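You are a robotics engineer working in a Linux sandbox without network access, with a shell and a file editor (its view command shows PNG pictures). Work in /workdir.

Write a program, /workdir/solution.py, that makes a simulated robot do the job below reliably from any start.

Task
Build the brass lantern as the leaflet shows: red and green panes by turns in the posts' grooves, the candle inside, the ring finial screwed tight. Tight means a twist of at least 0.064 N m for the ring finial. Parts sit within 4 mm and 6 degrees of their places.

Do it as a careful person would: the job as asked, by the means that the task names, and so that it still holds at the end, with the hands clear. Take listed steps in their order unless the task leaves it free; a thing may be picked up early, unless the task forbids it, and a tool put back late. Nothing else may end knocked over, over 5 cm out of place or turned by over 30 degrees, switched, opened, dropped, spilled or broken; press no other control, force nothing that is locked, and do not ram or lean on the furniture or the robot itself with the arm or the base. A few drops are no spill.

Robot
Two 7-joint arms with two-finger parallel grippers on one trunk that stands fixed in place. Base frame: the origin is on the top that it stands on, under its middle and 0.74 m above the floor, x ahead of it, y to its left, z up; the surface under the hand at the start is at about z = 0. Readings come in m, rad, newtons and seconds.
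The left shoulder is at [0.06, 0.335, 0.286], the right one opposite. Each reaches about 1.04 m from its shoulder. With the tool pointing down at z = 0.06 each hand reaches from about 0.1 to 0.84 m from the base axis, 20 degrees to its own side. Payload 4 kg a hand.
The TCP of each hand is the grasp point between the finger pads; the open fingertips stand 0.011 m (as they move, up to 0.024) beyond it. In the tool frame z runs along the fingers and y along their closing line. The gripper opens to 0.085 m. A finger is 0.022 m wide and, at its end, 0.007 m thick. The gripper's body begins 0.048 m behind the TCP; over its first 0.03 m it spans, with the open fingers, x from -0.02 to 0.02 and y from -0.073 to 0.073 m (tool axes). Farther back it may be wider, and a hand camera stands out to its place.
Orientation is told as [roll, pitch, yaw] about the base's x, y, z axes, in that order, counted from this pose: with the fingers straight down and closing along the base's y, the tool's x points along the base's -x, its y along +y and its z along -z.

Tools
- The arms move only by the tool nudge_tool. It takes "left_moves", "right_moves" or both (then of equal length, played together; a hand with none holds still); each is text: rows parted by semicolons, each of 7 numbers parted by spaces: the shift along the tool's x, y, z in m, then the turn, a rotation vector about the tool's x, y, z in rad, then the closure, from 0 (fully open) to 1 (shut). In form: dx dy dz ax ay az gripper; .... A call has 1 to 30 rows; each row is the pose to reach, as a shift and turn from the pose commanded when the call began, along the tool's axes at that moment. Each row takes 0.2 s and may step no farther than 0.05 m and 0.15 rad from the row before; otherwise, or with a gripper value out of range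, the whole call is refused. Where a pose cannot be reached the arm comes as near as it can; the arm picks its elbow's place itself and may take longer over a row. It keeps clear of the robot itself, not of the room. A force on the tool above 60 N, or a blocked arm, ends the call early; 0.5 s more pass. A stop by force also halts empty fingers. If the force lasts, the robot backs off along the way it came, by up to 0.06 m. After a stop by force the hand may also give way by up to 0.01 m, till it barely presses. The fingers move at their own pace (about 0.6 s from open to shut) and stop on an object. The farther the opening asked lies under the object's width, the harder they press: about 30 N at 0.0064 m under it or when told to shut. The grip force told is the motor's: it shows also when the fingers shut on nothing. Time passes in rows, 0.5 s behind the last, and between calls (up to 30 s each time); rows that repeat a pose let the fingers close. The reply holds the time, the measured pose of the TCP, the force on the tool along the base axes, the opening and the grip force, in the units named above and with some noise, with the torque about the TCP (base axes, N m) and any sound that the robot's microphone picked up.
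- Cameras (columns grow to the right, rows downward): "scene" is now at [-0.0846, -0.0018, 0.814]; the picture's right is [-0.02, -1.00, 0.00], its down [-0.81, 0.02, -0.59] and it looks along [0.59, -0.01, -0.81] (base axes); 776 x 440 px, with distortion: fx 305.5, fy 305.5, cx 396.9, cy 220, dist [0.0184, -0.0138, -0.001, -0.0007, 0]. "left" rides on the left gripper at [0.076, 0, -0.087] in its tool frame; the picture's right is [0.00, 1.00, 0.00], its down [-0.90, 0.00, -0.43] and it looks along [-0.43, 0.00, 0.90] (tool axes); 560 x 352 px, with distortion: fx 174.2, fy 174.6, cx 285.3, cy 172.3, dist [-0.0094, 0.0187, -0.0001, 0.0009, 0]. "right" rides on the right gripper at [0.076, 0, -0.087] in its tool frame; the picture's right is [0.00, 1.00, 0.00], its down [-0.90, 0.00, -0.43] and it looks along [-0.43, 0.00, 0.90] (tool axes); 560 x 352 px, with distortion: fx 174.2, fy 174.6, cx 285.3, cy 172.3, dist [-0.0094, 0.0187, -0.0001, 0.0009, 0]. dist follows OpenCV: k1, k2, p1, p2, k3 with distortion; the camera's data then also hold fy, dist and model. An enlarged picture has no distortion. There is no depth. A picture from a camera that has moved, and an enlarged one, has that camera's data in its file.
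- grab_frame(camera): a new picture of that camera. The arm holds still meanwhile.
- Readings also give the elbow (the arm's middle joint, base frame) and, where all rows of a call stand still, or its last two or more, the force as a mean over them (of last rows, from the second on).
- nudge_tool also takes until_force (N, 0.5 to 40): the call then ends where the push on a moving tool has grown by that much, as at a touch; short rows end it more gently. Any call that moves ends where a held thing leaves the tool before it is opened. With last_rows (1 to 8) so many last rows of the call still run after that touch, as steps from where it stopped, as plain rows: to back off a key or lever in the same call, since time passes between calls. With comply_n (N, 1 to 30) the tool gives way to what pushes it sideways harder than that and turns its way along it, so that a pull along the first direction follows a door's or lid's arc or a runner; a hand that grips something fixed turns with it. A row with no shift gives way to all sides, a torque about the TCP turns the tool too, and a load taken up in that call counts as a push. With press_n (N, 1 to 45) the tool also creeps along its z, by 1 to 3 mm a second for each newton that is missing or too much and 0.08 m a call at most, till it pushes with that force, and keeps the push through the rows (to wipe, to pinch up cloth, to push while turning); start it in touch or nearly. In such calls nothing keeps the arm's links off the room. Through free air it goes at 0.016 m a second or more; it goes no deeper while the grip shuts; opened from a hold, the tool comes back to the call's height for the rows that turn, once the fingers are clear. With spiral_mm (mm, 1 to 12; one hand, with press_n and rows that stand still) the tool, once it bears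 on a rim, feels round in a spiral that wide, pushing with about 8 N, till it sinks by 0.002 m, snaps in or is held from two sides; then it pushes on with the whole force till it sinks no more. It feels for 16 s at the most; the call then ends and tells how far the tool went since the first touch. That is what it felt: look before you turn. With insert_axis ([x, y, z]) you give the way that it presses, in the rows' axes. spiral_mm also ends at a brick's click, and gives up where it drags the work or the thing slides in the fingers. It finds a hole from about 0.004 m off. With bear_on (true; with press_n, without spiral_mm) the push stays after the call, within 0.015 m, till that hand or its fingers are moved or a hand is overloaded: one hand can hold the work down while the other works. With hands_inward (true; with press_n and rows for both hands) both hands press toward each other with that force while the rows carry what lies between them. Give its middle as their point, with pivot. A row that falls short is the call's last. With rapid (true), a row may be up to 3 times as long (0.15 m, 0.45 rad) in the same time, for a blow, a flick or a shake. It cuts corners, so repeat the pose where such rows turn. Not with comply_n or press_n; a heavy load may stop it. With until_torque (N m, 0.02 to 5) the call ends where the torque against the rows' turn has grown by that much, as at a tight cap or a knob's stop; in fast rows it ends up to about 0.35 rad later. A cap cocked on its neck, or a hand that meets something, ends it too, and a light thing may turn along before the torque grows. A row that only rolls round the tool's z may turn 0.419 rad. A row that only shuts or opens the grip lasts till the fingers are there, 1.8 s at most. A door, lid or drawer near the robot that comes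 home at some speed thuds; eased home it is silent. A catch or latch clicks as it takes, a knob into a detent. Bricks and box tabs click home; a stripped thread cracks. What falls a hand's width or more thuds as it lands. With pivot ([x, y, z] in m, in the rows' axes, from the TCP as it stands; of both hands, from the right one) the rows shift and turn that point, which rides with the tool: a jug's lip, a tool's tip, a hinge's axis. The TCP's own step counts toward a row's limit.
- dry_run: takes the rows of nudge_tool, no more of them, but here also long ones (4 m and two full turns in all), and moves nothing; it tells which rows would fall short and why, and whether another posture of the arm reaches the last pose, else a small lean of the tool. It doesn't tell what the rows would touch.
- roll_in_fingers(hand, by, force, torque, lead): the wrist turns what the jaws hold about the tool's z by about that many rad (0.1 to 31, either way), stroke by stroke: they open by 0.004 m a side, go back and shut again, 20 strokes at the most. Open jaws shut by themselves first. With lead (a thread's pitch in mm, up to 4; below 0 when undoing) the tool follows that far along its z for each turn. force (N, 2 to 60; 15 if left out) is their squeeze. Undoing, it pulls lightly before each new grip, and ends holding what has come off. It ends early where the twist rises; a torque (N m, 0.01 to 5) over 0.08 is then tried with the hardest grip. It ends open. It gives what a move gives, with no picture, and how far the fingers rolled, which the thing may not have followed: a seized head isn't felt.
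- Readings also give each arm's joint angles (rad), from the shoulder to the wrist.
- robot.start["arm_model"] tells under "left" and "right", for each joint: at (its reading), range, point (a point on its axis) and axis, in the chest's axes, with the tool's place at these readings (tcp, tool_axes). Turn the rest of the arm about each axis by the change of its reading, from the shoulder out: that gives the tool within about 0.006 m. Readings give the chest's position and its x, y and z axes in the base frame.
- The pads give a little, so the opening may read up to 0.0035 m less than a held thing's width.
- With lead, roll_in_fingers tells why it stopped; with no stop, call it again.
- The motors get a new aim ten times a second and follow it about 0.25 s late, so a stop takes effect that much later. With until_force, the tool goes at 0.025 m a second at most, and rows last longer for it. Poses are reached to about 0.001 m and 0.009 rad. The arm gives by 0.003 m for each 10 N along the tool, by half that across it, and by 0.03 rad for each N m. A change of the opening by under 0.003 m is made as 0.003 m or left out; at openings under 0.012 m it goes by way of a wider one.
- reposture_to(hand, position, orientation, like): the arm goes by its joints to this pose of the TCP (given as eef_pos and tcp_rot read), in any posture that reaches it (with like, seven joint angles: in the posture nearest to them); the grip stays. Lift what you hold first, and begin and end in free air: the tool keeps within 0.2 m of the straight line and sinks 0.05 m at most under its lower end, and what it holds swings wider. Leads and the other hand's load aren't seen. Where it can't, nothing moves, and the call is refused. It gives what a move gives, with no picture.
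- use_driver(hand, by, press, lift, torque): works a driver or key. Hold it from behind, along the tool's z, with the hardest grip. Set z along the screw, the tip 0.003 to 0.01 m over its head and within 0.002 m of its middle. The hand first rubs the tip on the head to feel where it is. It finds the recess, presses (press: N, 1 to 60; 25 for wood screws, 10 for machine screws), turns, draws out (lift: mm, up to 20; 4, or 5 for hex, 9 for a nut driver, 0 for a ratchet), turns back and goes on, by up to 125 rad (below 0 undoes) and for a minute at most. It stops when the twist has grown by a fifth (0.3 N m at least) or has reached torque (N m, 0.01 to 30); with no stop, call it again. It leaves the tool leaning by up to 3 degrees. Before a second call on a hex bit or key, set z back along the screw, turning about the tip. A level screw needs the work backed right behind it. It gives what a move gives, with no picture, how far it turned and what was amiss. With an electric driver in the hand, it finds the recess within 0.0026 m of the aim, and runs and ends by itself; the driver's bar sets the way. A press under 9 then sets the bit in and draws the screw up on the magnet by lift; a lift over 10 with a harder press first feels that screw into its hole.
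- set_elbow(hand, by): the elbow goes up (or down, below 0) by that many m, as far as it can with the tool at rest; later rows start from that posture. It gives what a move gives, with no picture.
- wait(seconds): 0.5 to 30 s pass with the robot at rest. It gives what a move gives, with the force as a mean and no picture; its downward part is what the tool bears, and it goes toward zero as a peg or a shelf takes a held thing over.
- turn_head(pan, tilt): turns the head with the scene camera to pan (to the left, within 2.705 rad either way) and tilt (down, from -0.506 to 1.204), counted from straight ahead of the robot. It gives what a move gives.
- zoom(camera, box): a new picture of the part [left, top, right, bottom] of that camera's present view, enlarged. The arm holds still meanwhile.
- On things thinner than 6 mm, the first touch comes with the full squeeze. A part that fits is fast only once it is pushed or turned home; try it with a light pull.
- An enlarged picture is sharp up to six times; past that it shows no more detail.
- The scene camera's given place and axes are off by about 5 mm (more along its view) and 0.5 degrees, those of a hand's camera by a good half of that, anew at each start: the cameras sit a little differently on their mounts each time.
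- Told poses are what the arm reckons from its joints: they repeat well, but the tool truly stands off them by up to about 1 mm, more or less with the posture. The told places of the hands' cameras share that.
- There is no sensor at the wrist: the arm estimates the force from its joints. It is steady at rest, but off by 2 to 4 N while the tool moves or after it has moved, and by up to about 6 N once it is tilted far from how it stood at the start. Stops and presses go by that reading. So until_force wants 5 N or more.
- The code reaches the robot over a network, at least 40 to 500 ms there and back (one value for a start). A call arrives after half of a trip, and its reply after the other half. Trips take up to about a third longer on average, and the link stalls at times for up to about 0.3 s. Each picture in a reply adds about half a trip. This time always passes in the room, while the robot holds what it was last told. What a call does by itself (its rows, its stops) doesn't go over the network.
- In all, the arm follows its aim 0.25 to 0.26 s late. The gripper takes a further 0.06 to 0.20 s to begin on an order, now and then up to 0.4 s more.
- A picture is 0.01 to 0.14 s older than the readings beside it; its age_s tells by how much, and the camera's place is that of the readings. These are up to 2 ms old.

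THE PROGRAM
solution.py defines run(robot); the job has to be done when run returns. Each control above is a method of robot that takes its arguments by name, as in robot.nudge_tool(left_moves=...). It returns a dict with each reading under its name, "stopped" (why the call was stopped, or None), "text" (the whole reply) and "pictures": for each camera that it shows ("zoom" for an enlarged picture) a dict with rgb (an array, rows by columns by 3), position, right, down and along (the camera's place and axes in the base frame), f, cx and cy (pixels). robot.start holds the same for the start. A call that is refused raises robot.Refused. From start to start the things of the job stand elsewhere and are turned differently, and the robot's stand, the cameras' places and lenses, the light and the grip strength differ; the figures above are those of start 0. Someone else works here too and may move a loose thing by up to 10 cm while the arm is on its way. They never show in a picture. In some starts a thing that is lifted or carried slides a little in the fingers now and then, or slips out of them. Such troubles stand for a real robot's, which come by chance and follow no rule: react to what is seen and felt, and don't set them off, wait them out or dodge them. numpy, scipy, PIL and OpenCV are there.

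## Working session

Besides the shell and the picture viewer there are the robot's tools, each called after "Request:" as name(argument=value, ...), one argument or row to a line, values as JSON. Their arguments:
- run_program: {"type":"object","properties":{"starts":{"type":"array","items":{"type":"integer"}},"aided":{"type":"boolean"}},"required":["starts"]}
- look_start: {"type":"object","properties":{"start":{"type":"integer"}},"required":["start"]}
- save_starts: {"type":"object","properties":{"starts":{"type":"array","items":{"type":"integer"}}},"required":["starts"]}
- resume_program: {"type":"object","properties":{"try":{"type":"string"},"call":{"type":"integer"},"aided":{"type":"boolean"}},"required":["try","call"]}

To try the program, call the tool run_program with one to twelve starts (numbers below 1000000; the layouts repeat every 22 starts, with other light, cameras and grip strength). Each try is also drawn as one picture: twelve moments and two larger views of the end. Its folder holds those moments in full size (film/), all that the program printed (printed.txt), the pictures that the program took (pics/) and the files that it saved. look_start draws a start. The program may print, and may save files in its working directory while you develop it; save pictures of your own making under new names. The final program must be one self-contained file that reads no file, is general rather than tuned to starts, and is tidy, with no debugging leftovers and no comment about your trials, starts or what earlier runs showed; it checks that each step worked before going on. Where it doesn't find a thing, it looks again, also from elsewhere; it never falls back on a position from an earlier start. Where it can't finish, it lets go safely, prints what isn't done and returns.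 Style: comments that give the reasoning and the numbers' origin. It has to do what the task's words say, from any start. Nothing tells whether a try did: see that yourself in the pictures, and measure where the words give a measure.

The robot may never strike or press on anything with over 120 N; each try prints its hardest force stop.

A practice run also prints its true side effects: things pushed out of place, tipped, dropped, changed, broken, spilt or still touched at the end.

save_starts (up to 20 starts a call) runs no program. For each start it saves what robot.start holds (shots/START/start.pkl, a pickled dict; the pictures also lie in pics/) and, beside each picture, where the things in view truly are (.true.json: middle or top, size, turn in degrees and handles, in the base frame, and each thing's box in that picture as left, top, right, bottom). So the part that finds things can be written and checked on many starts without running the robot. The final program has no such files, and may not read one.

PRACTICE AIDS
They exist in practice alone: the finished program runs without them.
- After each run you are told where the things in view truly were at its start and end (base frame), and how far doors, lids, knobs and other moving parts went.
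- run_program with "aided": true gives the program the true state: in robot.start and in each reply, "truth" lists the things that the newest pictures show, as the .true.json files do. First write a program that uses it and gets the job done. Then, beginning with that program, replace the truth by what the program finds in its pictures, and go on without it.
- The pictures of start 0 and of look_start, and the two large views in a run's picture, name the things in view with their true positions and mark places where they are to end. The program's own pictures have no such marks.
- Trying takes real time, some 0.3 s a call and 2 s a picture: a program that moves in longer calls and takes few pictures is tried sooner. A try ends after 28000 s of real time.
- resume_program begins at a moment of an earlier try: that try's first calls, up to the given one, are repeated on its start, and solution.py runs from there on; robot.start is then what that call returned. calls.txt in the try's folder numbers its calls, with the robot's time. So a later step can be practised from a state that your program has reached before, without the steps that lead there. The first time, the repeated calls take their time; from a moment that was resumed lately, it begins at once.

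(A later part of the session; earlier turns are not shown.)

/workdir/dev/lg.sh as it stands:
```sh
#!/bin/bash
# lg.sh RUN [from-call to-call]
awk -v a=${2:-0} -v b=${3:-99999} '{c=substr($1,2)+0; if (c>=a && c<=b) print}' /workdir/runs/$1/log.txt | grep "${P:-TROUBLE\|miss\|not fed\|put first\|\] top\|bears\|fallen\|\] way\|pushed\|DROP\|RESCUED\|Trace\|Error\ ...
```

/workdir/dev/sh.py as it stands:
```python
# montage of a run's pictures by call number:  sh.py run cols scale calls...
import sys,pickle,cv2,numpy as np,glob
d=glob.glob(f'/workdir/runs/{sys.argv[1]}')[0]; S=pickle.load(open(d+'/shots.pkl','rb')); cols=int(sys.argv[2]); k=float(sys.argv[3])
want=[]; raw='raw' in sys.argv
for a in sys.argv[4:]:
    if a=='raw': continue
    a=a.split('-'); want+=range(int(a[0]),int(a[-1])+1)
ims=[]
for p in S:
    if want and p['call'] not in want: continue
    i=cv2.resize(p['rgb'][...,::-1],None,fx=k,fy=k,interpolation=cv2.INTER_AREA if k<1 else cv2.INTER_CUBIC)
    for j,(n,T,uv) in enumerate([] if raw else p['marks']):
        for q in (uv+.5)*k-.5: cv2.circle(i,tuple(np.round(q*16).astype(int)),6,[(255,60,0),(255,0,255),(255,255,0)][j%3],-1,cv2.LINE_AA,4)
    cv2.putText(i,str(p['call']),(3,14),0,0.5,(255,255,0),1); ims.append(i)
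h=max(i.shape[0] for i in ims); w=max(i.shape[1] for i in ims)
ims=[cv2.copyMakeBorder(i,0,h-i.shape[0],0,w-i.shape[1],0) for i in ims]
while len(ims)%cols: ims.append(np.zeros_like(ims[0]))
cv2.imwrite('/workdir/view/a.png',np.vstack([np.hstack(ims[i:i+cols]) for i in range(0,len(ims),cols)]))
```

View /workdir/view/a.png

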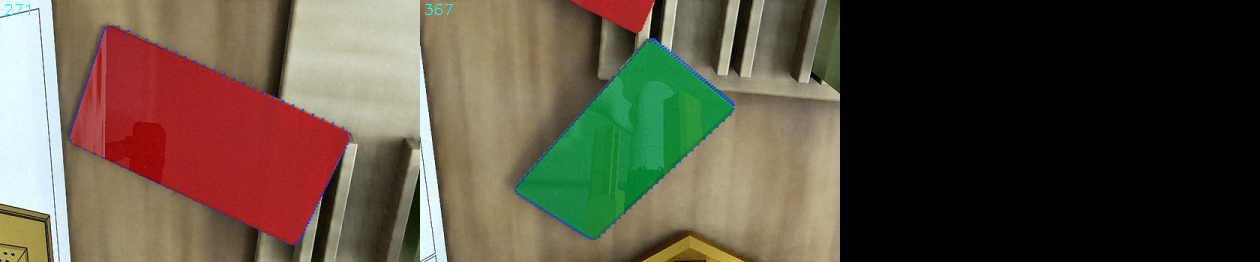

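```bash
cd /workdir; P='gripped\|believe\|\] way' W=165 dev/lg.sh 031_start16 304 500 | head -40; P='gripped\|believe\|\] way' W=165 dev/lg.sh 031_start16 516 530;  P='.' W=165 dev/lg.sh 031_start16 172 212 | grep -v "   T\|truth\|sorted" | head -60; python3 dev/sh.py 031_start16 3 0.75 277-281 373-379 178-183 203-208
```

```text
[304 841] way 2.97 0.05 [410.7 183.   36. ] y-23.6 t166.8 held [22.   0.  15.5] y90.0 t90.0 end [475.7 -65.6 255. ] y131.8 t90.0 True
[308 851] gripped 0.0499 [410.7 182.6  36.5] y-23.7 t166.8
[311 861] believe red pane 0.67 tint 0.74 [472.8 -78.1 232.4] y-21.0 t1.0 [-0.02 -0.    1.  ]
[313 865] believe red pane 0.78 tint 0.82 [472.7 -77.9 233.2] y-21.6 t0.8 [-0.01 -0.    1.  ]
[316 874] gripped 0.0072 [471.1 -77.6 339.1] y158.1 t178.6
[333 943] believe red pane 0.8 tint 0.97 [573.6 153.2   7.9] y84.6 t0.8 [-0.01  0.01  1.  ]
[336 947] gripped 0.0032 [572.2 154.3 113.1] y-95.4 t179.2
[347 974] believe green pane 0.86 tint 0.76 [466.8 163.1   7.7] y84.5 t0.7 [0.01 0.   1.  ]
[350 978] gripped 0.0032 [467.7 163.3 112. ] y-95.4 t179.3
[367 1036] way 7.64 0.05 [434.2 114.7  35. ] y49.9 t166.0 held [22.   0.  15.5] y-90.0 t90.0 end [475.7 -65.6 255. ] y131.8 t90.0 True
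[372 1051] gripped 0.0499 [434.5 114.3  35.2] y49.8 t166.2
[375 1059] believe green pane 0.69 tint 0.64 [471.6 -79.  229. ] y160.3 t1.1 [-0.02 -0.    1.  ]
[377 1063] believe green pane 0.68 tint 0.88 [470.8 -77.6 233.4] y160.0 t0.3 [-0.  0.  1.]
[380 1072] gripped 0.0072 [469.8 -77.7 338.3] y-20.3 t179.4
[401 1142] way 6.61 0.05 [434.9 113.9  35.2] y48.1 t165.9 held [22.   0.  15.5] y-90.0 t90.0 end [475.7 -65.6 255. ] y131.8 t90.0 True
[406 1157] gripped 0.0499 [434.7 113.9  35.5] y48.0 t165.8
[409 1166] believe green pane 0.72 tint 0.68 [470.3 -77.9 232.5] y159.2 t0.4 [-0.  0.  1.]
[411 1170] believe green pane 0.81 tint 0.79 [470.3 -78.3 233. ] y158.7 t0.5 [-0.    0.01  1.  ]
[414 1179] gripped 0.0072 [470.2 -76.5 337.6] y158.6 t179.6
[435 1253] way 7.34 0.05 [420.3  98.6  29. ] y-128.5 t159.2 held [41.6  0.  39.5] y-90.0 t120.0 end [474.9 -67.5 262.8] y68.4 t120.0 True
[440 1272] gripped 0.0499 [420.5  99.   28.6] y-128.4 t159.1
[444 1285] believe green pane 0.69 tint 0.68 [469.  -79.7 204.3] y157.9 t1.0 [-0.   -0.02  1.  ]
[446 1289] believe green pane 0.71 tint 0.85 [469.5 -78.9 208.2] y157.8 t0.5 [-0.   -0.01  1.  ]
[449 1299] gripped 0.0072 [469.  -80.3 313.4] y-22.2 t179.9
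[465 1362] believe green pane 0.81 tint 0.87 [502.3 159.    7.1] y84.7 t0.4 [ 0.   -0.01  1.  ]
[468 1367] gripped 0.0032 [502.  158.6 111.6] y84.4 t179.7
[483 1401] way 2.86 0.05 [399.  187.8  33.2] y-23.3 t166.4 held [35.   0.  15.5] y-90.0 t90.0 end [475.7 -65.6 255. ] y131.8 t90.0 True
[487 1411] gripped 0.0499 [399.2 187.2  33.8] y-23.4 t166.2
[490 1421] believe red pane 0.7 tint 0.73 [472.1 -78.1 218.9] y158.3 t1.0 [-0.02  0.    1.  ]
[492 1425] believe red pane 0.67 tint 0.85 [472.  -78.2 220.3] y157.7 t1.0 [-0.02  0.01  1.  ]
[495 1433] gripped 0.0072 [470.7 -76.4 326.2] y157.7 t179.1
[516 1510] way 2.83 0.05 [405.  185.6  30.1] y160.4 t148.6 held [40.3  0.  55.8] y90.0 t135.0 end [375.3 -36.6 168. ] y-177.0 t135.0 False
[521 1525] gripped 0.0499 [405.6 185.6  30.1] y160.5 t148.7
[172 443] fallen post 0.63 mid [ 431.9 -274.7   18.4] [-0.97  0.26 -0.  ] [0.23 0.85 0.48]
[172 443] way 5.51 0.02 [ 442.3 -276.1   30.4] y-15.2 t180.0 held [48.  -0.  11.3] y-90.0 t90.0 end [474.2  69.5 255. ] y-5.0 t90.0 True
[174 450]    . nudge r [ 0.4425 -0.2771  0.2001] F [0.2, 3.6, 0.7] M [-0.39, 0.15, 0.0] w 0.0355 q7 -0.595  
[175 456]    . nudge r [ 0.4414 -0.2761  0.0605] F [-1.0, 1.2, 1.1] M [-0.16, -0.05, -0.04] w 0.0355 q7 -0.756  
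[176 458]    . nudge r [ 0.442  -0.2772  0.0451] F [-2.8, 1.9, 5.1] M [-0.31, -0.44, -0.02] w 0.0355 q7 -0.777 stopped in row 8 (right hand): the force on the tool c
[177 460]    . nudge r [ 0.444  -0.2756  0.0512] F [-1.4, 3.4, 17.3] M [-0.18, -0.1, 0.0] w 0.0035 q7 -0.771  
[177 460] gripped 0.0035 [ 444.2 -274.6   51.2] y-15.2 t179.6
[178 461]    . nudge r [ 0.4438 -0.2754  0.051 ] F [-1.3, 3.7, 2.9] M [-0.17, -0.17, 0.13] w 0.0347 q7 -0.771  
[179 462]    . nudge r [ 0.4437 -0.2772  0.0497] F [-0.6, 1.7, 8.8] M [-0.25, -0.07, 0.07] w 0.0355 q7 -0.771  
[180 463]    . nudge r [ 0.443  -0.2776  0.0484] F [-0.3, 0.5, 7.2] M [-0.01, 0.01, 0.07] w 0.0019 q7 -0.778  
[180 463] gripped 0.0019 [ 443.2 -276.6   48.4] y-15.7 t179.8
[181 465]    . nudge r [ 0.4427 -0.2775  0.0482] F [-0.9, 3.1, 1.2] M [-0.09, 0.06, 0.0] w 0.0347 q7 -0.778  
[182 466]    . nudge r [ 0.4418 -0.2766  0.0479] F [-0.4, 1.3, 0.4] M [0.0, 0.07, 0.03] w 0.0347 q7 -0.782  
[183 467]    . nudge r [ 0.4424 -0.2772  0.0483] F [1.4, 2.4, 3.8] M [-0.23, 0.28, 0.12] w 0.0024 q7 -0.771  
[183 467] gripped 0.0024 [ 442.6 -276.2   48.3] y-15.7 t179.7
[184 468]    . nudge r [ 0.4425 -0.2769  0.0483] F [1.8, 3.9, 3.1] M [-0.22, 0.21, 0.19] w 0.0347 q7 -0.771  
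[185 469]    . nudge r [ 0.4424 -0.2767  0.049 ] F [1.6, 3.2, 2.0] M [-0.12, 0.2, 0.12] w 0.0347 q7 -0.77  
[185 469] TROUBLE the fingers missed the post
[186 469]    . nudge r [ 0.4419 -0.2768  0.0894] F [-1.3, 2.4, 2.4] M [-0.35, -0.12, -0.12] w 0.0347 q7 -0.723  
[187 473]    . nudge r [ 0.4716 -0.2968  0.2799] F [-2.0, 1.4, 1.9] M [-0.08, -0.28, 0.03] w 0.0851 q7 -1.721  
[189 477]    . nudge r [ 0.4866 -0.2667  0.2802] F [-0.8, 1.4, -1.8] M [-0.26, -0.21, -0.15] w 0.0851 q7 0.143  
[191 481]    . nudge r [ 0.4528 -0.2672  0.2799] F [-1.5, 1.8, 2.0] M [-0.13, -0.27, 0.03] w 0.0851 q7 1.946  
[192 481] STATE post
[193 505]    . nudge r [ 0.4786 -0.3598  0.1997] F [-0.5, 2.6, 1.6] M [-0.38, 0.08, -0.06] w 0.0851 q7 2.058  
[195 508]    . nudge r [ 0.5143 -0.3582  0.2003] F [1.0, 2.5, 1.7] M [-0.22, 0.16, 0.02] w 0.0851 q7 0.298  
[197 512]    . nudge r [ 0.4963 -0.3901  0.1999] F [-2.3, 3.3, 1.6] M [-0.41, -0.41, -0.11] w 0.0851 q7 -1.466  
[198 512] fallen post 0.66 mid [ 498.2 -366.5   18.9] [ 0.56 -0.83  0.  ] [0.72 0.49 0.49]
[198 512] way 3.56 0.02 [ 499.6 -356.4   29.1] y116.5 t146.8 held [46.4 -0.  23.7] y66.3 t105.0 end [474.   69.9 257.9] y-68.4 t105.0 True
[200 522]    . nudge r [ 0.5159 -0.355   0.139 ] F [-0.1, 3.5, 0.7] M [-0.54, -0.02, -0.02] w 0.0352 q7 1.595  
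[201 523]    . nudge r [ 0.5159 -0.3551  0.0554] F [1.1, 1.7, 5.1] M [-0.29, -0.25, 0.05] w 0.0371 q7 1.71  
[202 526]    . nudge r [ 0.5055 -0.3565  0.0388] F [0.2, 3.3, 4.1] M [-0.64, -0.27, 0.19] w 0.0384 q7 1.682 stopped in row 10 (right hand): the force on the tool cha
[203 530]    . nudge r [ 0.5065 -0.3567  0.0398] F [1.7, 2.2, 8.3] M [-0.57, -0.36, 0.14] w 0.0328 q7 1.686  
[203 530] gripped 0.0328 [ 506.6 -355.7   39.8] y116.5 t146.8
[204 532]    . nudge r [ 0.5068 -0.3571  0.0415] F [1.3, 1.7, 4.1] M [-0.3, -0.06, -0.16] w 0.0384 q7 1.679  
[205 533]    . nudge r [ 0.507  -0.3573  0.0412] F [1.2, 1.3, 4.8] M [-0.36, -0.48, -0.07] w 0.0392 q7 1.693  
[206 534]    . nudge r [ 0.506  -0.3572  0.0419] F [0.9, 1.4, 5.7] M [-0.47, -0.32, 0.02] w 0.0312 q7 1.689  
[206 534] gripped 0.0312 [ 506.1 -356.2   41.9] y116.6 t147.1
[207 536]    . nudge r [ 0.5072 -0.3577  0.0445] F [0.3, 2.0, 4.4] M [-0.49, -0.37, 0.11] w 0.0371 q7 1.682  
[208 537]    . nudge r [ 0.5063 -0.3569  0.0429] F [0.7, 3.3, 4.3] M [-0.7, -0.29, 0.18] w 0.0376 q7 1.686  
[209 539]    . nudge r [ 0.5061 -0.3575  0.0472] F [-1.6, 2.5, 15.0] M [-1.26, -0.23, -0.02] w 0.0147 q7 1.679  
[209 539] gripped 0.0147 [ 506.2 -356.5   47.2] y116.0 t147.0
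[210 545]    . nudge r [0.4857 0.0153 0.263 ] F [-2.8, 2.8, 0.9] M [-0.26, -0.33, 0.01] w 0.0024 q7 -1.703  
[210 545] TROUBLE the post slipped out of the fingers
[211 546]    . nudge r [0.4857 0.0153 0.2632] F [-3.1, 2.8, 0.0] M [-0.25, -0.4, 0.02] w 0.0179 q7 -1.702  
[212 548]    . nudge r [ 0.3974 -0.0307  0.2301] F [0.3, 0.7, -0.4] M [0.03, 0.17, -0.15] w 0.0851 q7 -0.942  
```

View /workdir/view/a.png

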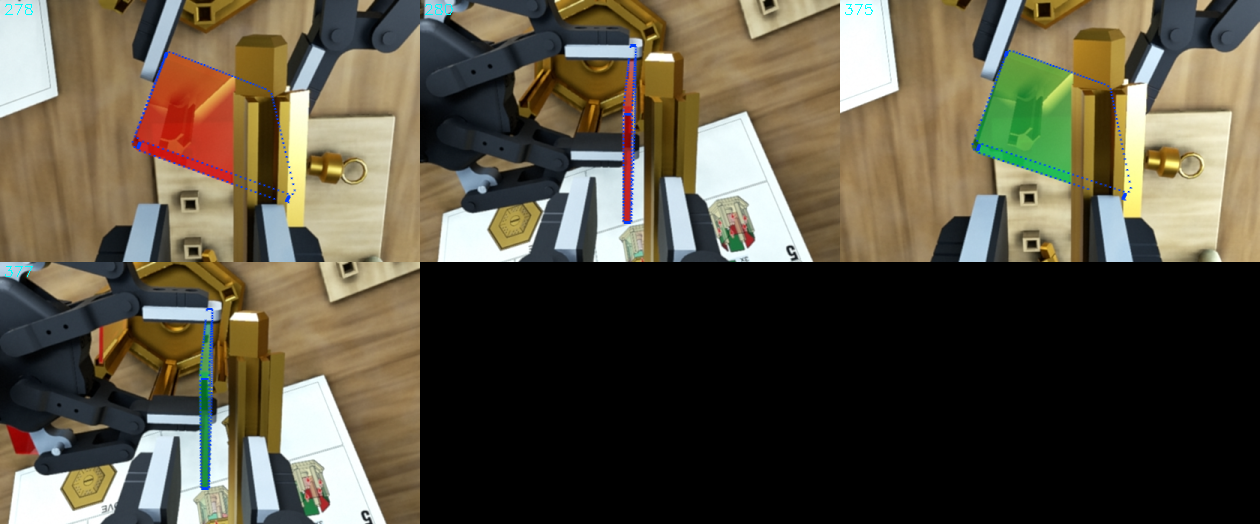

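```bash
cd /workdir; P='truth\|sorted' W=260 dev/lg.sh 031_start16 158 199; python3 dev/sh.py 031_start16 3 0.75 167-172 188-198
```

```text
[165 405] truth [('grooved', [0.5, -0.352, 0.018], 29.0, 90), ('grooved', [0.44, 0.126, 0.056], -37.0, 20), ('grooved', [0.432, -0.276, 0.018], 75.0, 90)] [('red pan', [0.43, 0.168, 0.058], 85.0, 6)]
[165 405] sorted post 0.6 mid [436.8 125.3  57.5] [-0.2   0.26  0.94]
[172 443] truth [('grooved', [0.5, -0.352, 0.018], 29.0, 90), ('grooved', [0.44, 0.126, 0.056], -37.0, 20), ('grooved', [0.432, -0.276, 0.018], 75.0, 90)] [('red pan', [0.43, 0.168, 0.058], 85.0, 6)]
[192 481] truth [('grooved', [0.498, -0.368, 0.018], 34.0, 90), ('grooved', [0.44, 0.126, 0.056], -37.0, 20), ('grooved', [0.485, -0.231, 0.262], -120.0, 90)] [('red pan', [0.43, 0.168, 0.058], 85.0, 6)]
[192 481] sorted post 0.59 mid [ 496.7 -368.6   15.9] [-0.56  0.83  0.03]
[192 481] sorted post 0.34 mid [ 502.5 -379.7    9. ] [ 0.6  -0.8   0.02]
[198 512] truth [('grooved', [0.498, -0.368, 0.018], 34.0, 90), ('grooved', [0.44, 0.126, 0.056], -37.0, 20), ('grooved', [0.449, -0.38, 0.183], 0.0, 90)] [('red pan', [0.43, 0.168, 0.058], 85.0, 6)]
```

View /workdir/view/a.png

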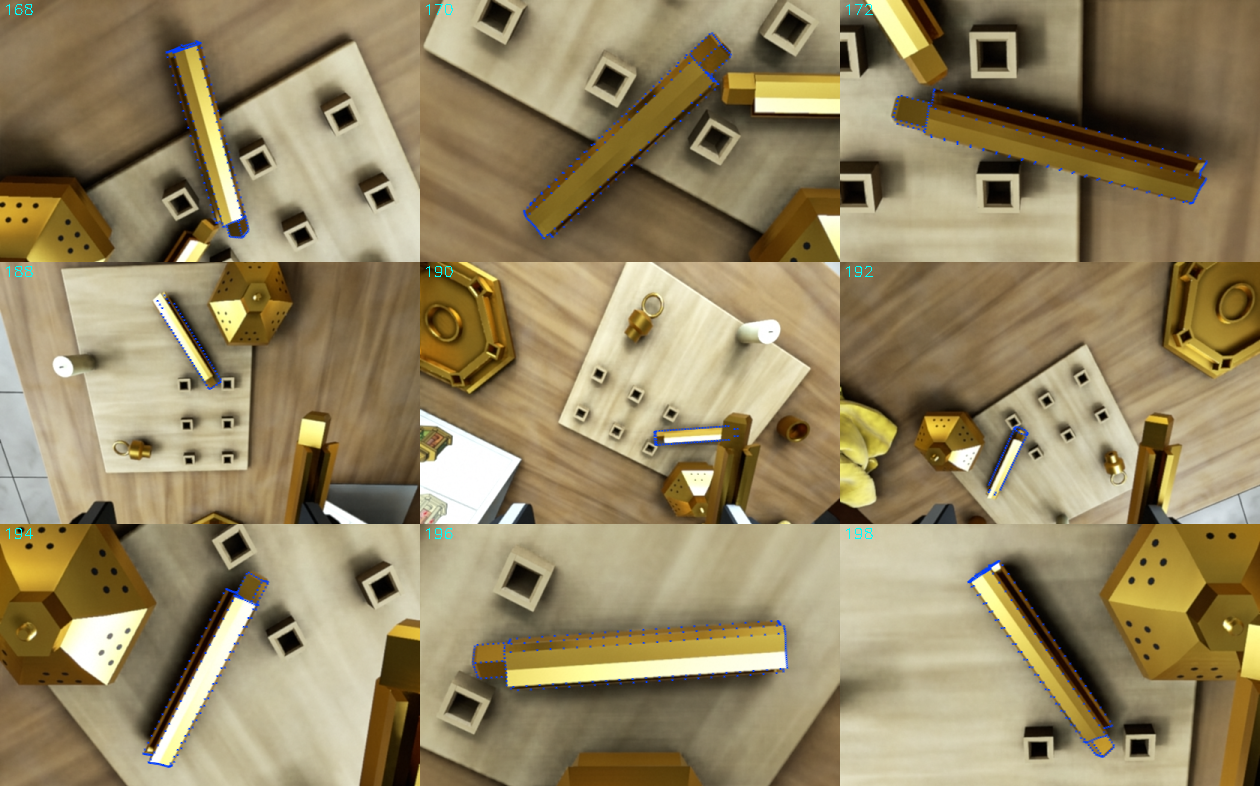

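```bash
cd /workdir; P='see \|TROUBLE\|cal\|put\|survey\|set down' W=150 dev/lg.sh 031_start8 421 552 | head -70
```

```text
[423 1244] see base 0.55 top [ 0.7 -0.6 -0. ] [-0.   0.  -0.1]
[425 1247] put post [-2.4 -0.5 22.1]
[427 1248] see base 0.54 top [ 3.2 -1.4 -0. ] [-0.   0.   0.6]
[429 1251] put first post [-0.9  0.2 22.4]
[431 1260] put post [-6.8 -3.  -8.3]
[434 1263] see post 0.12 top [ 4.5 -0.8 -0.1] [-0.5 -0.5 -0.2]
[436 1265] see post 0.09 top [ 5.2  0.2 -0.2] [ 0.1 -0.2  1.1]
[438 1270] see post 0.25 top [ 3.3  0.6 -0. ] [ 1.4 -0.  -2. ]
[438 1270] TROUBLE the post is not in its seat
[441 1276] see base 0.54 top [ 5.  -0.9  0. ] [-0.  -0.   0.5]
[441 1276] see post 0.62 top [-0.2 -0.1 -0.2] [ 0.6 -0.6  1.7]
[441 1276] see post 0.67 top [-0.5  0.1 -0.1] [-0.2  0.2  0.4]
[441 1276] see red pane 0.7 top [-2.   0.4  0.1] [ 0.4  0.7 -0.5]
[441 1276] see red pane 0.35 top [-0.1 -3.   0.1] [-1.6 -1.  -2.3]
[443 1279] see post 0.13 top [-5.   2.2  0.1] [0.6 2.6 1.2]
[445 1282] see post 0.14 top [ 6.4  1.6 -0.3] [-0.8 -1.5  4. ]
[447 1286] see post 0.16 top [ 4.8 -0.4 -0.3] [-0.2 -1.  -0.1]
[449 1288] see red pane 0.41 top [ 1.6 -4.8 -0.4] [-1.4 -2.  -3.8]
[451 1291] see red pane 0.52 top [ 0.4 -6.6  0.1] [-0.6 -2.2  0.7]
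[453 1295] see red pane 0.59 top [ 3.9 -2.   3.9] [ 0.9 -2.5 -1.1]
[483 1392] see base 0.32 top [ 3.9 -2.2 -0. ] [-0.   0.   1.1]
[483 1392] TROUBLE the base is not where it was
[486 1405] set down [ 508.1 -102.9    8.8] y-0.2 t0.6
[490 1411] see base 0.31 top [ 6.3 -1.7 -0. ] [0.  0.  0.6]
[490 1411] see post 0.27 top [ 1.6 -4.9 -0.1] [ 1.2 -0.4 -2.7]
[490 1411] see post 0.24 top [ 5.1 -0.6 -0.5] [ 0.5 -1.1 -6.7]
[490 1411] see red pane 0.78 top [ 4.1 -1.8 -0.2] [-0.  -0.9  1.3]
[492 1413] see post 0.65 top [ 6.7 -2.2 -0.4] [ 0.8  0.7 -0.1]
[494 1415] see post 0.64 top [ 7.2 -3.9 -0.1] [ 1.4 -0.2  2.8]
[524 1507] see base 0.53 top [ 0.1 -0.4 -0. ] [-0.   0.  -0.1]
[526 1511] put post [-0.1  0.9 12.9]
[528 1512] see base 0.26 top [-0.1  0.6 -0. ] [ 0.   0.  -0.5]
[528 1512] TROUBLE the base is not where it was
[533 1541] set down [ 523.3 -113.9   75.1] y0.7 t3.2
[537 1546] see base 0.31 top [ 6.7  0.5 -0. ] [ 0.   0.  -0.6]
[537 1546] see post 0.69 top [ 4.3  2.1 -0. ] [ 0.8  1.1 -0.1]
[537 1546] see post 0.64 top [ 3.5  4.7 -0.3] [-0.4  0.6 -3. ]
[537 1546] see red pane 0.67 top [ 2.4  2.3 -0.1] [-0.1 -0.5 -1.6]
[551 1606] see base 0.22 top [ 6.1 -6.   0. ] [ 0.  -0.   0.7]
[551 1606] TROUBLE the base is not where it was
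```

```bash
cd /workdir; P='sorted\|believe\|leaning\|fallen\|TROUBLE' W=150 dev/lg.sh 031_start4 206 294 | head -60; P='truth' W=420 dev/lg.sh 031_start4 206 216 | cut -c90-; python3 dev/sh.py 031_start4 3 0.75 208-229 273-281
```

```text
[206 584] TROUBLE the green pane slipped out of the fingers
[214 602] sorted red pane 0.97 mid [472.1 321.1  16.4] [-0.34 -0.93  0.15]
[214 602] sorted red pane 0.88 mid [620.9 240.9  59.3] [-0.07  0.    1.  ]
[214 602] sorted green pane 0.73 mid [548.5 240.4  58.2] [-0.01  0.02  1.  ]
[214 602] sorted green pane 0.63 mid [517.7 241.1  57.8] [ 0.1 -0.   1. ]
[214 602] sorted green pane 0.49 mid [512.5 200.4  63.1] [ 0.16 -0.02  0.99]
[216 636] leaning 0.43 0.45 [ 0.08 -0.    1.  ] [ 0.02 -0.    1.  ]
[216 636] believe green pane 0.48 tint 0.92 [513.9 241.4   8. ] y90.1 t4.7 [ 0.08 -0.    1.  ]
[216 636] TROUBLE the green pane is not where it was seen
[223 651] sorted red pane 0.96 mid [471.9 321.3  15.7] [-0.34 -0.93  0.15]
[223 651] sorted red pane 0.88 mid [619.  240.8  58.1] [-0.02  0.01  1.  ]
[223 651] sorted green pane 0.77 mid [547.8 241.   57.5] [0.   0.01 1.  ]
[223 651] sorted green pane 0.62 mid [506.3 209.3  62. ] [ 0.28 -0.09  0.96]
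[223 651] sorted green pane 0.43 mid [516.9 240.7  57.8] [0.11 0.02 0.99]
[229 693] fallen green pane 0.47 mid [502.6 214.9  65. ] [ 0.34 -0.26  0.9 ] [0.13 0.96 0.23]
[229 693] TROUBLE the green pane is not where it fell
[236 706] sorted red pane 0.95 mid [472.  321.2  16.5] [-0.34 -0.93  0.16]
[236 706] sorted red pane 0.86 mid [619.6 240.7  60.1] [-0.05  0.01  1.  ]
[236 706] sorted green pane 0.76 mid [547.9 240.7  58.2] [-0.    0.02  1.  ]
[236 706] sorted green pane 0.55 mid [507.3 212.2  63.9] [ 0.26 -0.18  0.95]
[236 706] sorted green pane 0.44 mid [516.9 240.4  58.4] [0.11 0.01 0.99]
[242 748] fallen green pane 0.46 mid [502.8 217.2  65.1] [ 0.36 -0.27  0.89] [0.19 0.96 0.21]
[242 748] TROUBLE the green pane is not where it fell
[249 761] sorted red pane 0.96 mid [472.  321.2  16.5] [-0.34 -0.93  0.15]
[249 761] sorted red pane 0.86 mid [619.6 240.8  59.8] [-0.05  0.01  1.  ]
[249 761] sorted green pane 0.75 mid [547.8 240.7  58. ] [-0.    0.02  1.  ]
[249 761] sorted green pane 0.52 mid [516.9 241.1  58.3] [0.11 0.01 0.99]
[249 761] sorted green pane 0.45 mid [499.9 222.3  67.8] [ 0.43 -0.28  0.86]
[251 794] leaning 0.71 0.74 [0.1  0.03 0.99] [0.1  0.03 0.99]
[251 794] believe green pane 0.78 tint 0.61 [511.9 241.5   9.1] y90.5 t6.2 [0.1  0.03 0.99]
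[265 833] leaning 0.53 0.76 [-0.04  0.01  1.  ] [0.1 0.  1. ]
[265 833] believe red pane 0.8 tint 0.84 [616.  240.3   9.5] y-90.3 t5.7 [0.1 0.  1. ]
[271 843] TROUBLE the red pane slipped out of the fingers
[279 861] sorted red pane 0.96 mid [470.9 321.3  15.5] [ 0.34  0.93 -0.15]
[279 861] sorted green pane 0.89 mid [460.2 166.   19.1] [0.27 0.95 0.12]
[279 861] sorted green pane 0.82 mid [551.1 240.8  58. ] [0.1  0.   0.99]
[279 861] sorted red pane 0.52 mid [656.3 289.9  55.9] [-0.    0.15  0.99]
[281 894] leaning 0.22 0.33 [-0.    0.14  0.99] [0.16 0.14 0.98]
[281 894] believe red pane 0.37 tint 0.42 [638.8 291.9   8.1] y92.4 t12.5 [0.16 0.14 0.98]
[281 894] TROUBLE the red pane is not where it was seen
[288 909] sorted red pane 0.97 mid [470.9 321.2  15.4] [-0.34 -0.93  0.15]
[288 909] sorted green pane 0.82 mid [551.1 240.4  58.4] [ 0.11 -0.    0.99]
[288 909] sorted red pane -0.51 mid [471.  321.1  15.8] [-0.34 -0.93  0.15]
[294 950] fallen red pane 0.78 mid [471.3 321.1  17.1] [-0.34 -0.93  0.15] [ 0.94 -0.35 -0.01]
, 0.069], 81.0, 32), ('red pan', [0.471, 0.32, 0.017], 160.0, 98), ('green p', [0.517, 0.24, 0.058], 90.0, 6)]
```

View /workdir/view/a.png

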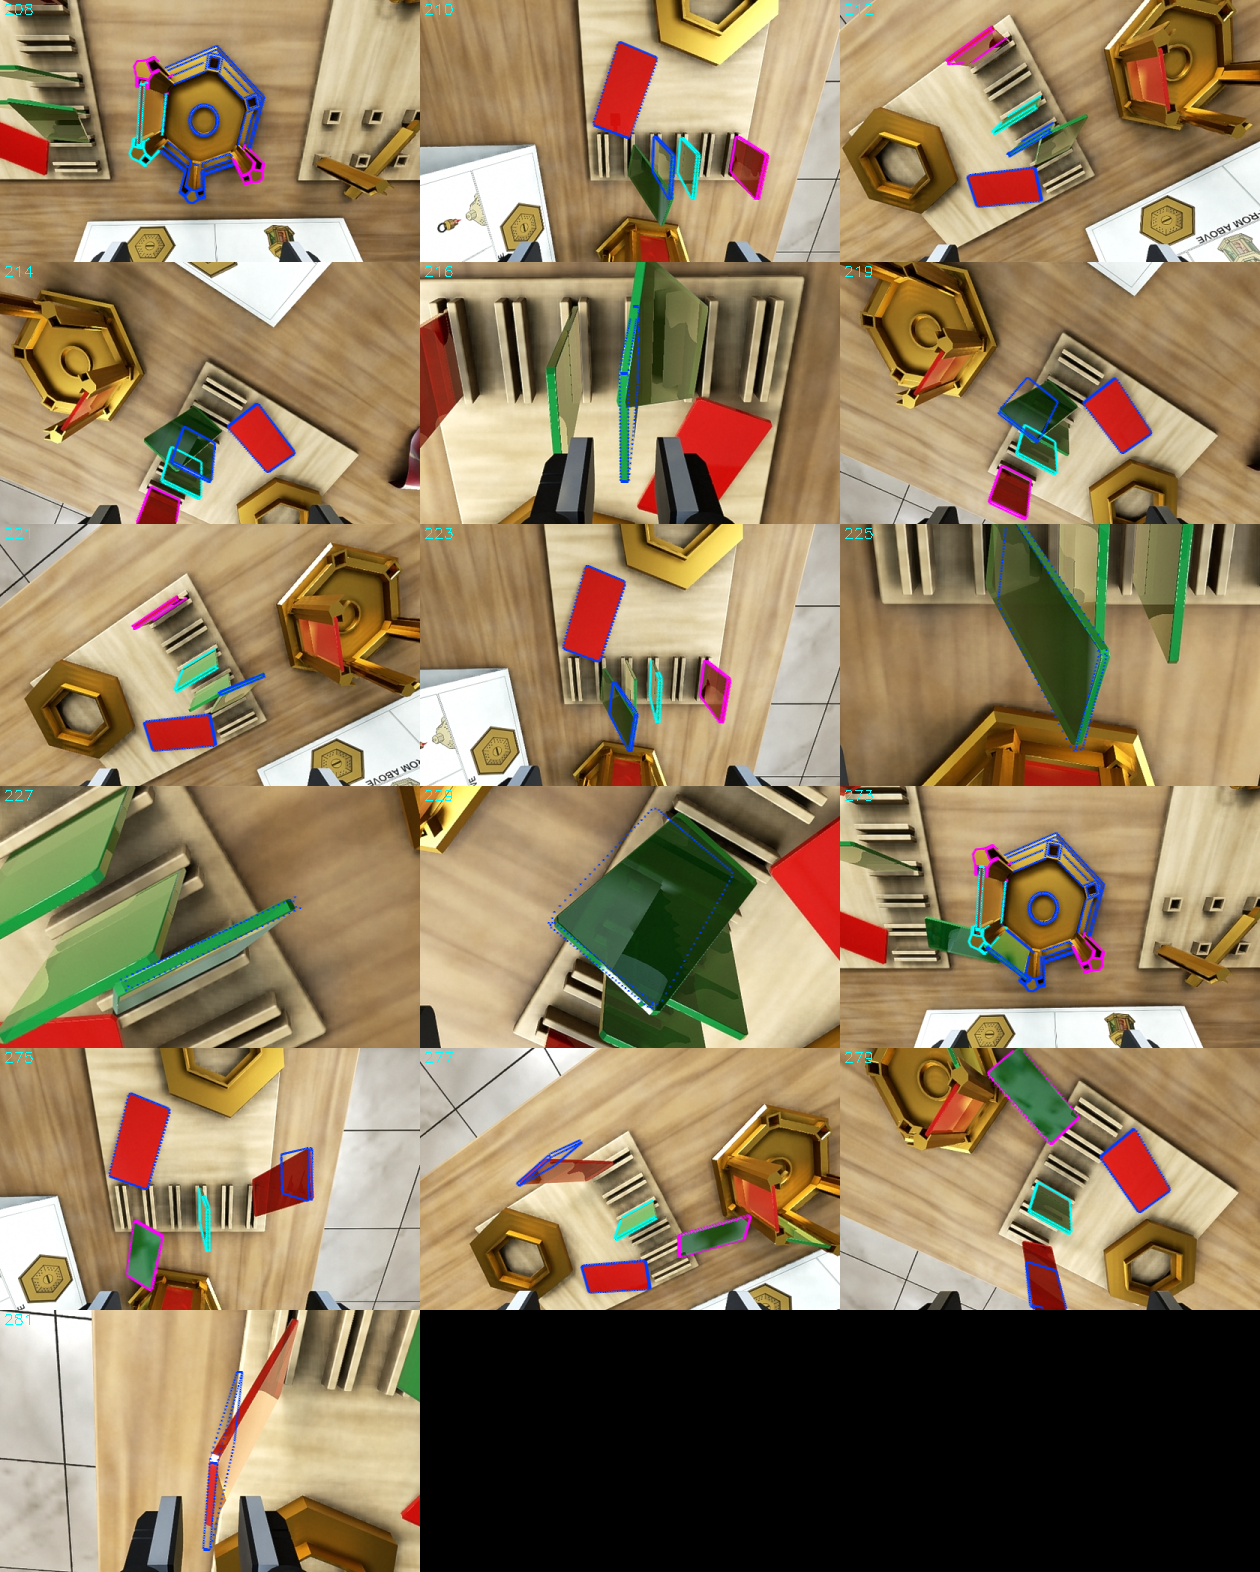

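```bash
cd /workdir; P='.' W=200 dev/lg.sh 031_start8 661 684 | grep -v "   T\|sorted" | cut -c1-210| head -50; grep -h "\] put .*pane" runs/02[56]_start*/log.txt runs/031*/log.txt | sed 's/.*\[ *\([-0-9. ]*\)\]$/\1/' | awk '{print $3}' | sort -n | uniq -c | awk '{printf "%s:%s ", $2,$1}'; cat dev/t_resc.py
```

```text
[661 1908] truth [('grooved', [0.54, 0.072, 0.076], 176.0, 13), ('grooved', [0.589, -0.104, 0.016], -92.0, 90), ('grooved', [0.559, 0.003, 0.073], -123.0, 7)] [('red pan', [0.548, 0.028, 0.087], -71.0
[661 1908] fallen post 0.62 mid [ 589.7 -102.9   15.7] [ 1.   -0.02 -0.01] [-0.02 -0.63 -0.77]
[661 1908] way 1.96 0.02 [ 579.2 -103.7   25.8] y-1.4 t179.7 held [-48.   -0.   11.3] y90.0 t90.0 end [470.   68.7 255. ] y90.0 t90.0 True
[663 1915]    . nudge r [ 0.5781 -0.105   0.056 ] F [0.2, 1.2, -0.4] M [-0.12, -0.16, -0.23] w 0.0353 q7 -1.087  
[664 1918]    . nudge r [ 0.5785 -0.1045  0.0309] F [-1.3, 0.8, -0.5] M [-0.12, -0.32, -0.11] w 0.0353 q7 -1.108 stopped in row 12 (right hand): the force on the tool changed by as much as was asked; 
[665 1920]    . nudge r [ 0.5787 -0.1043  0.032 ] F [-0.9, 1.2, 2.4] M [-0.17, -0.32, -0.2] w 0.018 q7 -1.108  
[665 1920] gripped 0.018 [ 579.6 -103.4   32. ] y-1.3 t180.0
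[666 1926]    . nudge r [0.4689 0.0616 0.2544] F [-2.5, 2.9, -2.0] M [0.99, -0.04, -0.67] w 0.018 q7 0.548  
[667 1930]    . nudge l [0.4723 0.0803 0.3713] F [0.4, -0.1, 0.7] M [-0.02, 0.07, -0.1] w 0.0338 q7 0.628  
[668 1930] believe post 0.76 tint 0.92 [469.3  75.1 203.9] y29.8 t0.7 [0.01 0.01 1.  ]
[669 1932]    . nudge l [0.4718 0.0767 0.3662] F [-0.7, -0.6, 2.6] M [0.16, -0.05, 0.13] w 0.0338 q7 0.164  
[670 1932] believe post 0.65 tint 0.77 [469.7  74.7 204.7] y29.7 t0.7 [0.   0.01 1.  ]
[671 1934]    . nudge l [0.4696 0.0766 0.3511] F [-0.5, -0.3, 1.4] M [0.06, -0.06, 0.0] w 0.0338 q7 0.147  
[672 1936]    . nudge l [0.4695 0.0761 0.3219] F [0.5, -0.8, 1.6] M [0.15, -0.05, -0.01] w 0.0338 q7 0.131  
[673 1937]    . nudge l [0.4694 0.076  0.322 ] F [0.3, -1.3, 1.8] M [0.29, -0.12, 0.07] w 0.0155 q7 0.131  
[673 1937] gripped 0.0155 [468.4  75.3 322. ] y-60.2 t179.1
[674 1938]    . nudge r [0.469  0.0616 0.2539] F [-2.5, 2.9, -1.8] M [0.98, -0.05, -0.63] w 0.0385 q7 0.545  
[675 1940]    . nudge r [ 0.4691 -0.128   0.254 ] F [-1.9, 3.4, -1.8] M [1.0, -0.19, -0.61] w 0.0385 q7 0.981  
[676 1946]    . nudge r [ 0.4503 -0.4515  0.33  ] F [-0.8, 1.6, 0.2] M [-0.24, -0.22, -0.22] w 0.0853 q7 -0.223  
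[676 1946] RESCUED post attempt 8
[677 1948]    . nudge l [0.6386 0.1064 0.1975] F [0.8, -0.8, 3.7] M [0.01, 0.09, -0.04] w 0.0155 q7 -0.115 stopped in row 7 (left hand): the force on the tool passed its limit at 60 N (the readings {'
[677 1948] TROUBLE the left hand was stopped: stopped in row 7 (left hand): the force on the tool passed its limit at 60 N (the readings are from after the stop); the commanded pose is now the measure
[678 1949]    . nudge l [0.6385 0.1064 0.1975] F [0.7, -0.9, 3.5] M [0.01, 0.08, -0.03] w 0.0155 q7 -0.115  {'stops so far': '1, the hardest at 60 N'}
[679 1952]    . nudge l [ 0.5041 -0.1038  0.1943] F [1.2, -0.2, 3.6] M [0.17, 0.12, -0.01] w 0.0155 q7 0.435 stopped in row 13 (left hand): the force on the tool passed its limit at 60 N (the reading 
[679 1952] TROUBLE the left hand was stopped: stopped in row 13 (left hand): the force on the tool passed its limit at 60 N (the readings are from after the stop); the commanded pose is now the measur
[680 1953]    . nudge l [ 0.504  -0.1038  0.1943] F [1.2, -0.2, 3.4] M [0.18, 0.14, -0.02] w 0.0155 q7 0.435  {'stops so far': '2, the hardest at 60 N'}
[681 1955]    . nudge l [ 0.5111 -0.1063  0.1941] F [1.8, 0.9, 46.3] M [0.01, 0.08, -0.02] w 0.0155 q7 0.424  {'stops so far': '2, the hardest at 60 N'}
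[682 1956]    . nudge l [ 0.5119 -0.1064  0.194 ] F [0.9, 0.1, 3.2] M [0.05, 0.14, -0.13] w 0.0155 q7 0.422 stopped in row 4 (left hand): the force on the tool changed by as much as was asked; the c {
[683 1973]    . nudge l [ 0.5141 -0.1063  0.1941] F [1.2, -0.2, 7.6] M [-0.1, 0.1, 0.01] w 0.0155 q7 0.456  {'the left tool went since the first touch': [0.002, 0.0005, -0.0001], 'stops so far': '2, t
[684 1974]    . nudge l [ 0.514  -0.1065  0.1942] F [1.2, -0.8, 2.1] M [0.18, 0.0, -0.07] w 0.0155 q7 0.443 stopped in row 4 (left hand): the force on the tool changed by as much as was asked; the c {
[684 1974] set down [ 518.3 -110.4   77.4] y1.6 t2.4
-1.3:1 -0.4:5 -0.3:3 -0.2:5 -0.1:12 -0.:3 0.:1 0.1:8 0.2:9 0.3:3 0.4:2 2.6:1 6.9:1 9.3:1 12.5:1 exec(open('/workdir/dev/t_multi.py').read().split("ims=[]; VERBOSE")[0])
VERBOSE=True; ims=[]
for s in sets():
    if s['word']!=word or only and s['name'] not in only: continue
    j=mock(s); L=pickle.load(open(f'/tmp/loose_{s["name"]}.pkl','rb'))
    for n,f in L.items(): j.loose[P[n]]=list(f)
    for n,f in L.items():
      for k,(m,U) in enumerate(f):
        if not askew(U): continue
        part=P[n]; j.loose[part]=[x for i,x in enumerate(f) if i!=k]
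        vs=views(s,'wide'); j.look_round=lambda *a:vs; t=time.time()
        piece=next(p for p in j.pieces if p.part is part)
        for h in j.hands: h.skyline=0.13
        tr=[x for x in s['truth'] if word=='post' or x['name']==part.name]
        print(s['name'],n)
        try:
            T=j.study_fallen(j.busy,part,U); mid=apply(T,part.shape.middle); x=min(tr,key=lambda x:norm(mid-x['centre']))
            print('    d',((mid-x['centre'])*1000).round(0),'tilt',round(np.degrees(tilt_of(T))),x['tilt'],'t',round(time.time()-t)); t=time.time()
            T2,g,w,goal=j.plan_rescue(j.busy,piece,T); print('    plan t',round(time.time()-t))
            for v in vs: mark([v],draw_fingers(round(gape(w)/MM)),T2@g) if 0 else None
        except Trouble as e: print('    TROUBLE',e)
        j.loose[part]=list(f); j.tried=[]
```

```bash
cd /workdir; grep "\] put .*pane" runs/02[56]_start*/log.txt runs/031*/log.txt | grep -v " -\?[01]\.[0-9]* *\]$"; cat dev/t_set.py | head -40; cat dev/t_multi.py
```

```text
runs/025_start47/log.txt:[232 487] put red pane [-0.7 -1.8 12.5]
runs/031_start16/log.txt:[342 968] put red pane [ 0.2 -0.7  6.9]
runs/031_start2/log.txt:[188 546] put red pane [-0.3 -0.1  2.6]
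runs/031_start2/log.txt:[433 1308] put green pane [-0.3  1.   9.3]
import sys,pickle,glob,time,importlib.util,numpy as np,cv2,os
os.chdir('/tmp'); src=''.join(open(f'/workdir/dev/src/{n}.py').read() for n in ('a_head','b_shapes','c_vision','d_hand','e_job'))
exec(src)
np.set_printoptions(precision=3,suppress=True,linewidth=200)
def note(*a): print('   ',*a) if VERBOSE else None
VERBOSE=True
def show(T): return "%s y%.1f t%.1f" % ((T[:3, 3] * 1000).round(1), np.degrees(yaw_of(T)), np.degrees(tilt_of(T)))
def mark(views, shape, T):
    for v in views: v.marks.append((shape.name, T, v.pixels(v.edges(shape, inv(v.T) @ T)[1])))
def sets(pat='028_*'):
    for d in sorted(glob.glob('/workdir/runs/'+pat)):
        S={p['call']:p for p in pickle.load(open(d+'/shots.pkl','rb'))}
        for k,s in enumerate(pickle.load(open(d+'/sets.pkl','rb'))):
            s['name']=d.split('start')[1]+'.'+str(k); s['S']=S; yield s
def views(s,key):
    out=[]
    for c in s[key]:
        p=s['S'][c]; v=View(p,p['fix']); v.tool=p['tool']; v.blockers=[(draw_fingers(round(p['width']/MM)),v.tool)]; v.marks=[]; out.append(v)
    return out
def draw(v,k=1.0,text=''):
    i=cv2.resize(v.rgb[...,::-1],None,fx=k,fy=k,interpolation=cv2.INTER_AREA if k<1 else cv2.INTER_CUBIC)
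    for j,(n,T,uv) in enumerate(v.marks):
        for q in (uv+.5)*k-.5: cv2.circle(i,tuple(np.round(q*16).astype(int)),6,[(255,60,0),(255,0,255),(255,255,0)][j%3],-1,cv2.LINE_AA,4)
    cv2.putText(i,text,(3,14),0,0.5,(255,255,0),1); return i
def sheet(ims,cols):
    h=max(i.shape[0] for i in ims); w=max(i.shape[1] for i in ims)
    ims=[cv2.copyMakeBorder(i,0,h-i.shape[0],0,w-i.shape[1],0) for i in ims]
    while len(ims)%cols: ims.append(np.zeros_like(ims[0]))
    cv2.imwrite('/workdir/view/a.png',np.vstack([np.hstack(ims[i:i+cols]) for i in range(0,len(ims),cols)]))
exec(open('/workdir/dev/t_set.py').read())
word=sys.argv[1]; only=sys.argv[2:]
P={p.name:p for p in (CUP_PART,CANDLE_PART,POST_PART,*PANE_PARTS,CROWN_PART,ROOF_PART,FINIAL_PART)}
def mock(s):
    j=Job.__new__(Job); hs=[]
    for n in ('left','right'):
        h=Hand.__new__(Hand); h.name=n; h.side=1 if n=='left' else -1; h.shoulder=np.array([0.06,0.335*h.side,0.286]); h.T=tool((0.5,0.3*h.side,0.3),PI); h.load=None; h.skyline=0.13; h.reaches=lambda *a:True; hs.append(h)
    j.hands=j.left,j.right=hs; j.busy=getattr(j,s['hand']); j.pieces=leaflet(); j.base={h:s['base'] for h in hs}
    j.loose={p:[(0.7,T) for T in s['others'].get(n,[])] for n,p in P.items()}; j.rejected=[]; j.tried=[]; j.holders=s['holders']; j.attempt=0
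    if s['word']=='pane':
        for p in j.pieces[:8]: p.done=True
        j.loose[POST_PART]=[]
    return j
ims=[]; VERBOSE=False
for s in sets():
    if s['word']!=word or only and s['name'] not in only: continue
    vs=views(s,'wide'); t=time.time(); j=mock(s); j.look_round=lambda *a:vs
    parts=[POST_PART] if word=='post' else PANE_PARTS
    for p in j.pieces[:8]: p.done=False
    j.sort_out(*s['rack'][:2],parts); line=''
    for part in parts:
      for m,U in j.loose[part]:
        tr=[x for x in s['truth'] if word=='post' or x['name']==part.name]
        mid=apply(U,part.shape.middle); x=min(tr,key=lambda x:norm(mid-x['centre'])); d=norm(mid-x['centre'])*1000
        line+=' | %s%.2f d%.0f t%.0f/%d'%('' if d<6 else 'X ',m,d,np.degrees(tilt_of(U)),x['tilt'])
    print(s['name'],'t%.0f'%(time.time()-t),line,flush=True)
    pickle.dump({p.name:j.loose[p] for p in parts},open(f'/tmp/loose_{s["name"]}.pkl','wb'))
    ims+=[draw(v,0.8,s['name']) for v in vs]
pickle.dump(ims,open(f'/tmp/ims_{word}.pkl','wb'))
```

```bash
cd /workdir; P='.' W=170 dev/lg.sh 031_start16 336 345 | grep -v "   T\|sorted" | cut -c1-175;  P='.' W=170 dev/lg.sh 025_start47 226 241 | grep -v "   T\|sorted" | cut -c1-175; python3 dev/sh.py 031_start16 3 0.75 338 345 477 605
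```

```text
[336 947]    . nudge l [0.5726 0.1556 0.1131] F [0.8, -2.5, 2.1] M [0.4, 0.33, -0.23] w 0.0032 q7 0.897  
[336 947] gripped 0.0032 [572.2 154.3 113.1] y-95.4 t179.2
[336 947] RESCUED red pane attempt 4
[337 950]    . nudge l [0.488  0.0321 0.2504] F [-1.9, -2.4, 0.0] M [0.44, -0.17, -0.11] w 0.0032 q7 -0.344  
[338 950] see post 0.53 top [-1.1 -0.9 -0.3] [-0.  -0.6  0.7]
[338 950] see post 0.67 top [-0.6 -0.9 -0.1] [0.2 0.1 0.9]
[339 956]    . nudge l [0.4912 0.0113 0.2349] F [0.2, -1.2, 1.7] M [0.12, 0.07, 0.02] w 0.0032 q7 -0.38 stopped in row 22 (left hand): the force on the tool changed by as
[339 956] touched 0.1 0.7 [  0.2   0.2 104.9]
[340 957]    . nudge l [0.4613 0.0267 0.2438] F [-0.1, -2.4, -0.7] M [0.28, 0.02, -0.08] w 0.0032 q7 -0.456  
[341 962]    . nudge l [0.48   0.0177 0.2217] F [-1.4, -0.8, 2.4] M [-0.12, -0.17, -0.21] w 0.0032 q7 -0.389  
[342 968]    . nudge l [0.48   0.0165 0.1378] F [-0.1, 0.2, 1.6] M [0.09, 0.0, -0.06] w 0.0032 q7 -0.428 stopped in row 26 (left hand): the force on the tool changed by a
[342 968] put red pane [ 0.2 -0.7  6.9]
[343 969]    . nudge l [0.48   0.0165 0.1376] F [0.0, -0.1, 1.2] M [0.09, 0.0, -0.06] w 0.02 q7 -0.428  
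[344 970]    . nudge l [0.4804 0.0166 0.1812] F [0.2, -2.1, 1.4] M [0.33, 0.05, -0.24] w 0.02 q7 -0.407  
[345 970] see red pane 0.91 top [ 2.1 -1.2  2.1] [-0.2 -2.  -0.2]
[345 970] DONE [0, 0, 1, 1, 0, 1, 0, 1, 1, 0, 0, 0, 0, 0, 0, 0, 0]
[345 970] STATE green pane
[226 465]    . nudge l [0.4148 0.0411 0.2449] F [0.0, 0.3, -0.9] M [-0.08, 0.01, 0.14] w 0.0032 q7 1.185  
[227 470]    . nudge l [0.4072 0.0263 0.2329] F [-0.4, -0.3, 3.0] M [-0.1, 0.07, 0.15] w 0.0032 q7 0.986 stopped in row 21 (left hand): the force on the tool changed by a
[227 470] miss 0 [  3.4  -1.2 101. ] 0.6
[228 471]    . nudge l [0.4141 0.0425 0.2426] F [-0.7, 0.5, 0.2] M [0.05, -0.04, 0.15] w 0.0032 q7 1.189  
[229 476]    . nudge l [0.4071 0.0267 0.2329] F [-0.4, 0.4, 1.9] M [0.03, 0.04, 0.18] w 0.0032 q7 0.991 stopped in row 21 (left hand): the force on the tool changed by as
[229 476] miss 0.0008 [  3.9  -0.  101. ] 0.1
[230 477]    . nudge l [0.4157 0.0415 0.2432] F [-0.1, -0.6, 0.3] M [0.12, -0.01, 0.19] w 0.0032 q7 1.199  
[231 482]    . nudge l [0.405  0.0234 0.2226] F [0.6, -0.5, -0.3] M [0.13, 0.17, 0.18] w 0.0032 q7 0.984  
[232 487]    . nudge l [0.4047 0.0214 0.1444] F [-1.6, -2.4, -0.5] M [-0.06, 0.19, 0.15] w 0.0032 q7 0.922 stopped in row 24 (left hand): the force on the tool changed by
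[232 487] put red pane [-0.7 -1.8 12.5]
[233 489]    . nudge l [0.3917 0.0327 0.2507] F [-0.7, -0.4, -1.6] M [0.19, -0.14, 0.07] w 0.0032 q7 1.002  
[234 489] see post 0.53 top [ 0.2  0.4 -0.2] [ 0.1 -0.2 -0.9]
[234 489] see post 0.48 top [-0.   0.2 -0.1] [-0.1 -0.2  1.2]
[235 494]    . nudge l [0.4001 0.0121 0.2358] F [0.4, -1.0, 1.5] M [0.18, 0.17, 0.17] w 0.0032 q7 0.969 stopped in row 22 (left hand): the force on the tool changed by as
[235 494] touched 0.1 0.66 [ -0.6   0.4 105.8]
[236 496]    . nudge l [0.4149 0.0415 0.245 ] F [-0.7, 0.4, -0.6] M [-0.06, -0.2, 0.26] w 0.0032 q7 1.223  
[237 500]    . nudge l [0.4094 0.0302 0.2336] F [-0.5, -1.3, 0.7] M [0.26, 0.02, 0.08] w 0.0032 q7 1.072 stopped in row 18 (left hand): the force on the tool changed by a
[237 500] miss 0 [  1.8  -0.4 101.9] 3.2
[238 501]    . nudge l [0.4153 0.0419 0.2447] F [-0.2, 0.1, -1.1] M [0.07, -0.01, 0.1] w 0.0032 q7 1.227  
[239 507]    . nudge l [0.4055 0.0241 0.2226] F [0.0, -0.4, -0.6] M [0.18, 0.09, 0.28] w 0.0032 q7 1.005  
[240 513]    . nudge l [0.4053 0.0228 0.1317] F [-1.2, -0.2, 0.0] M [0.14, -0.19, 0.17] w 0.0032 q7 0.929 stopped in row 27 (left hand): the force on the tool changed by 
[240 513] put red pane [-0.4 -0.7 -0.1]
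[241 514]    . nudge l [0.4054 0.0228 0.1316] F [-1.2, -0.3, -0.4] M [0.14, -0.23, 0.17] w 0.0198 q7 0.929  
```

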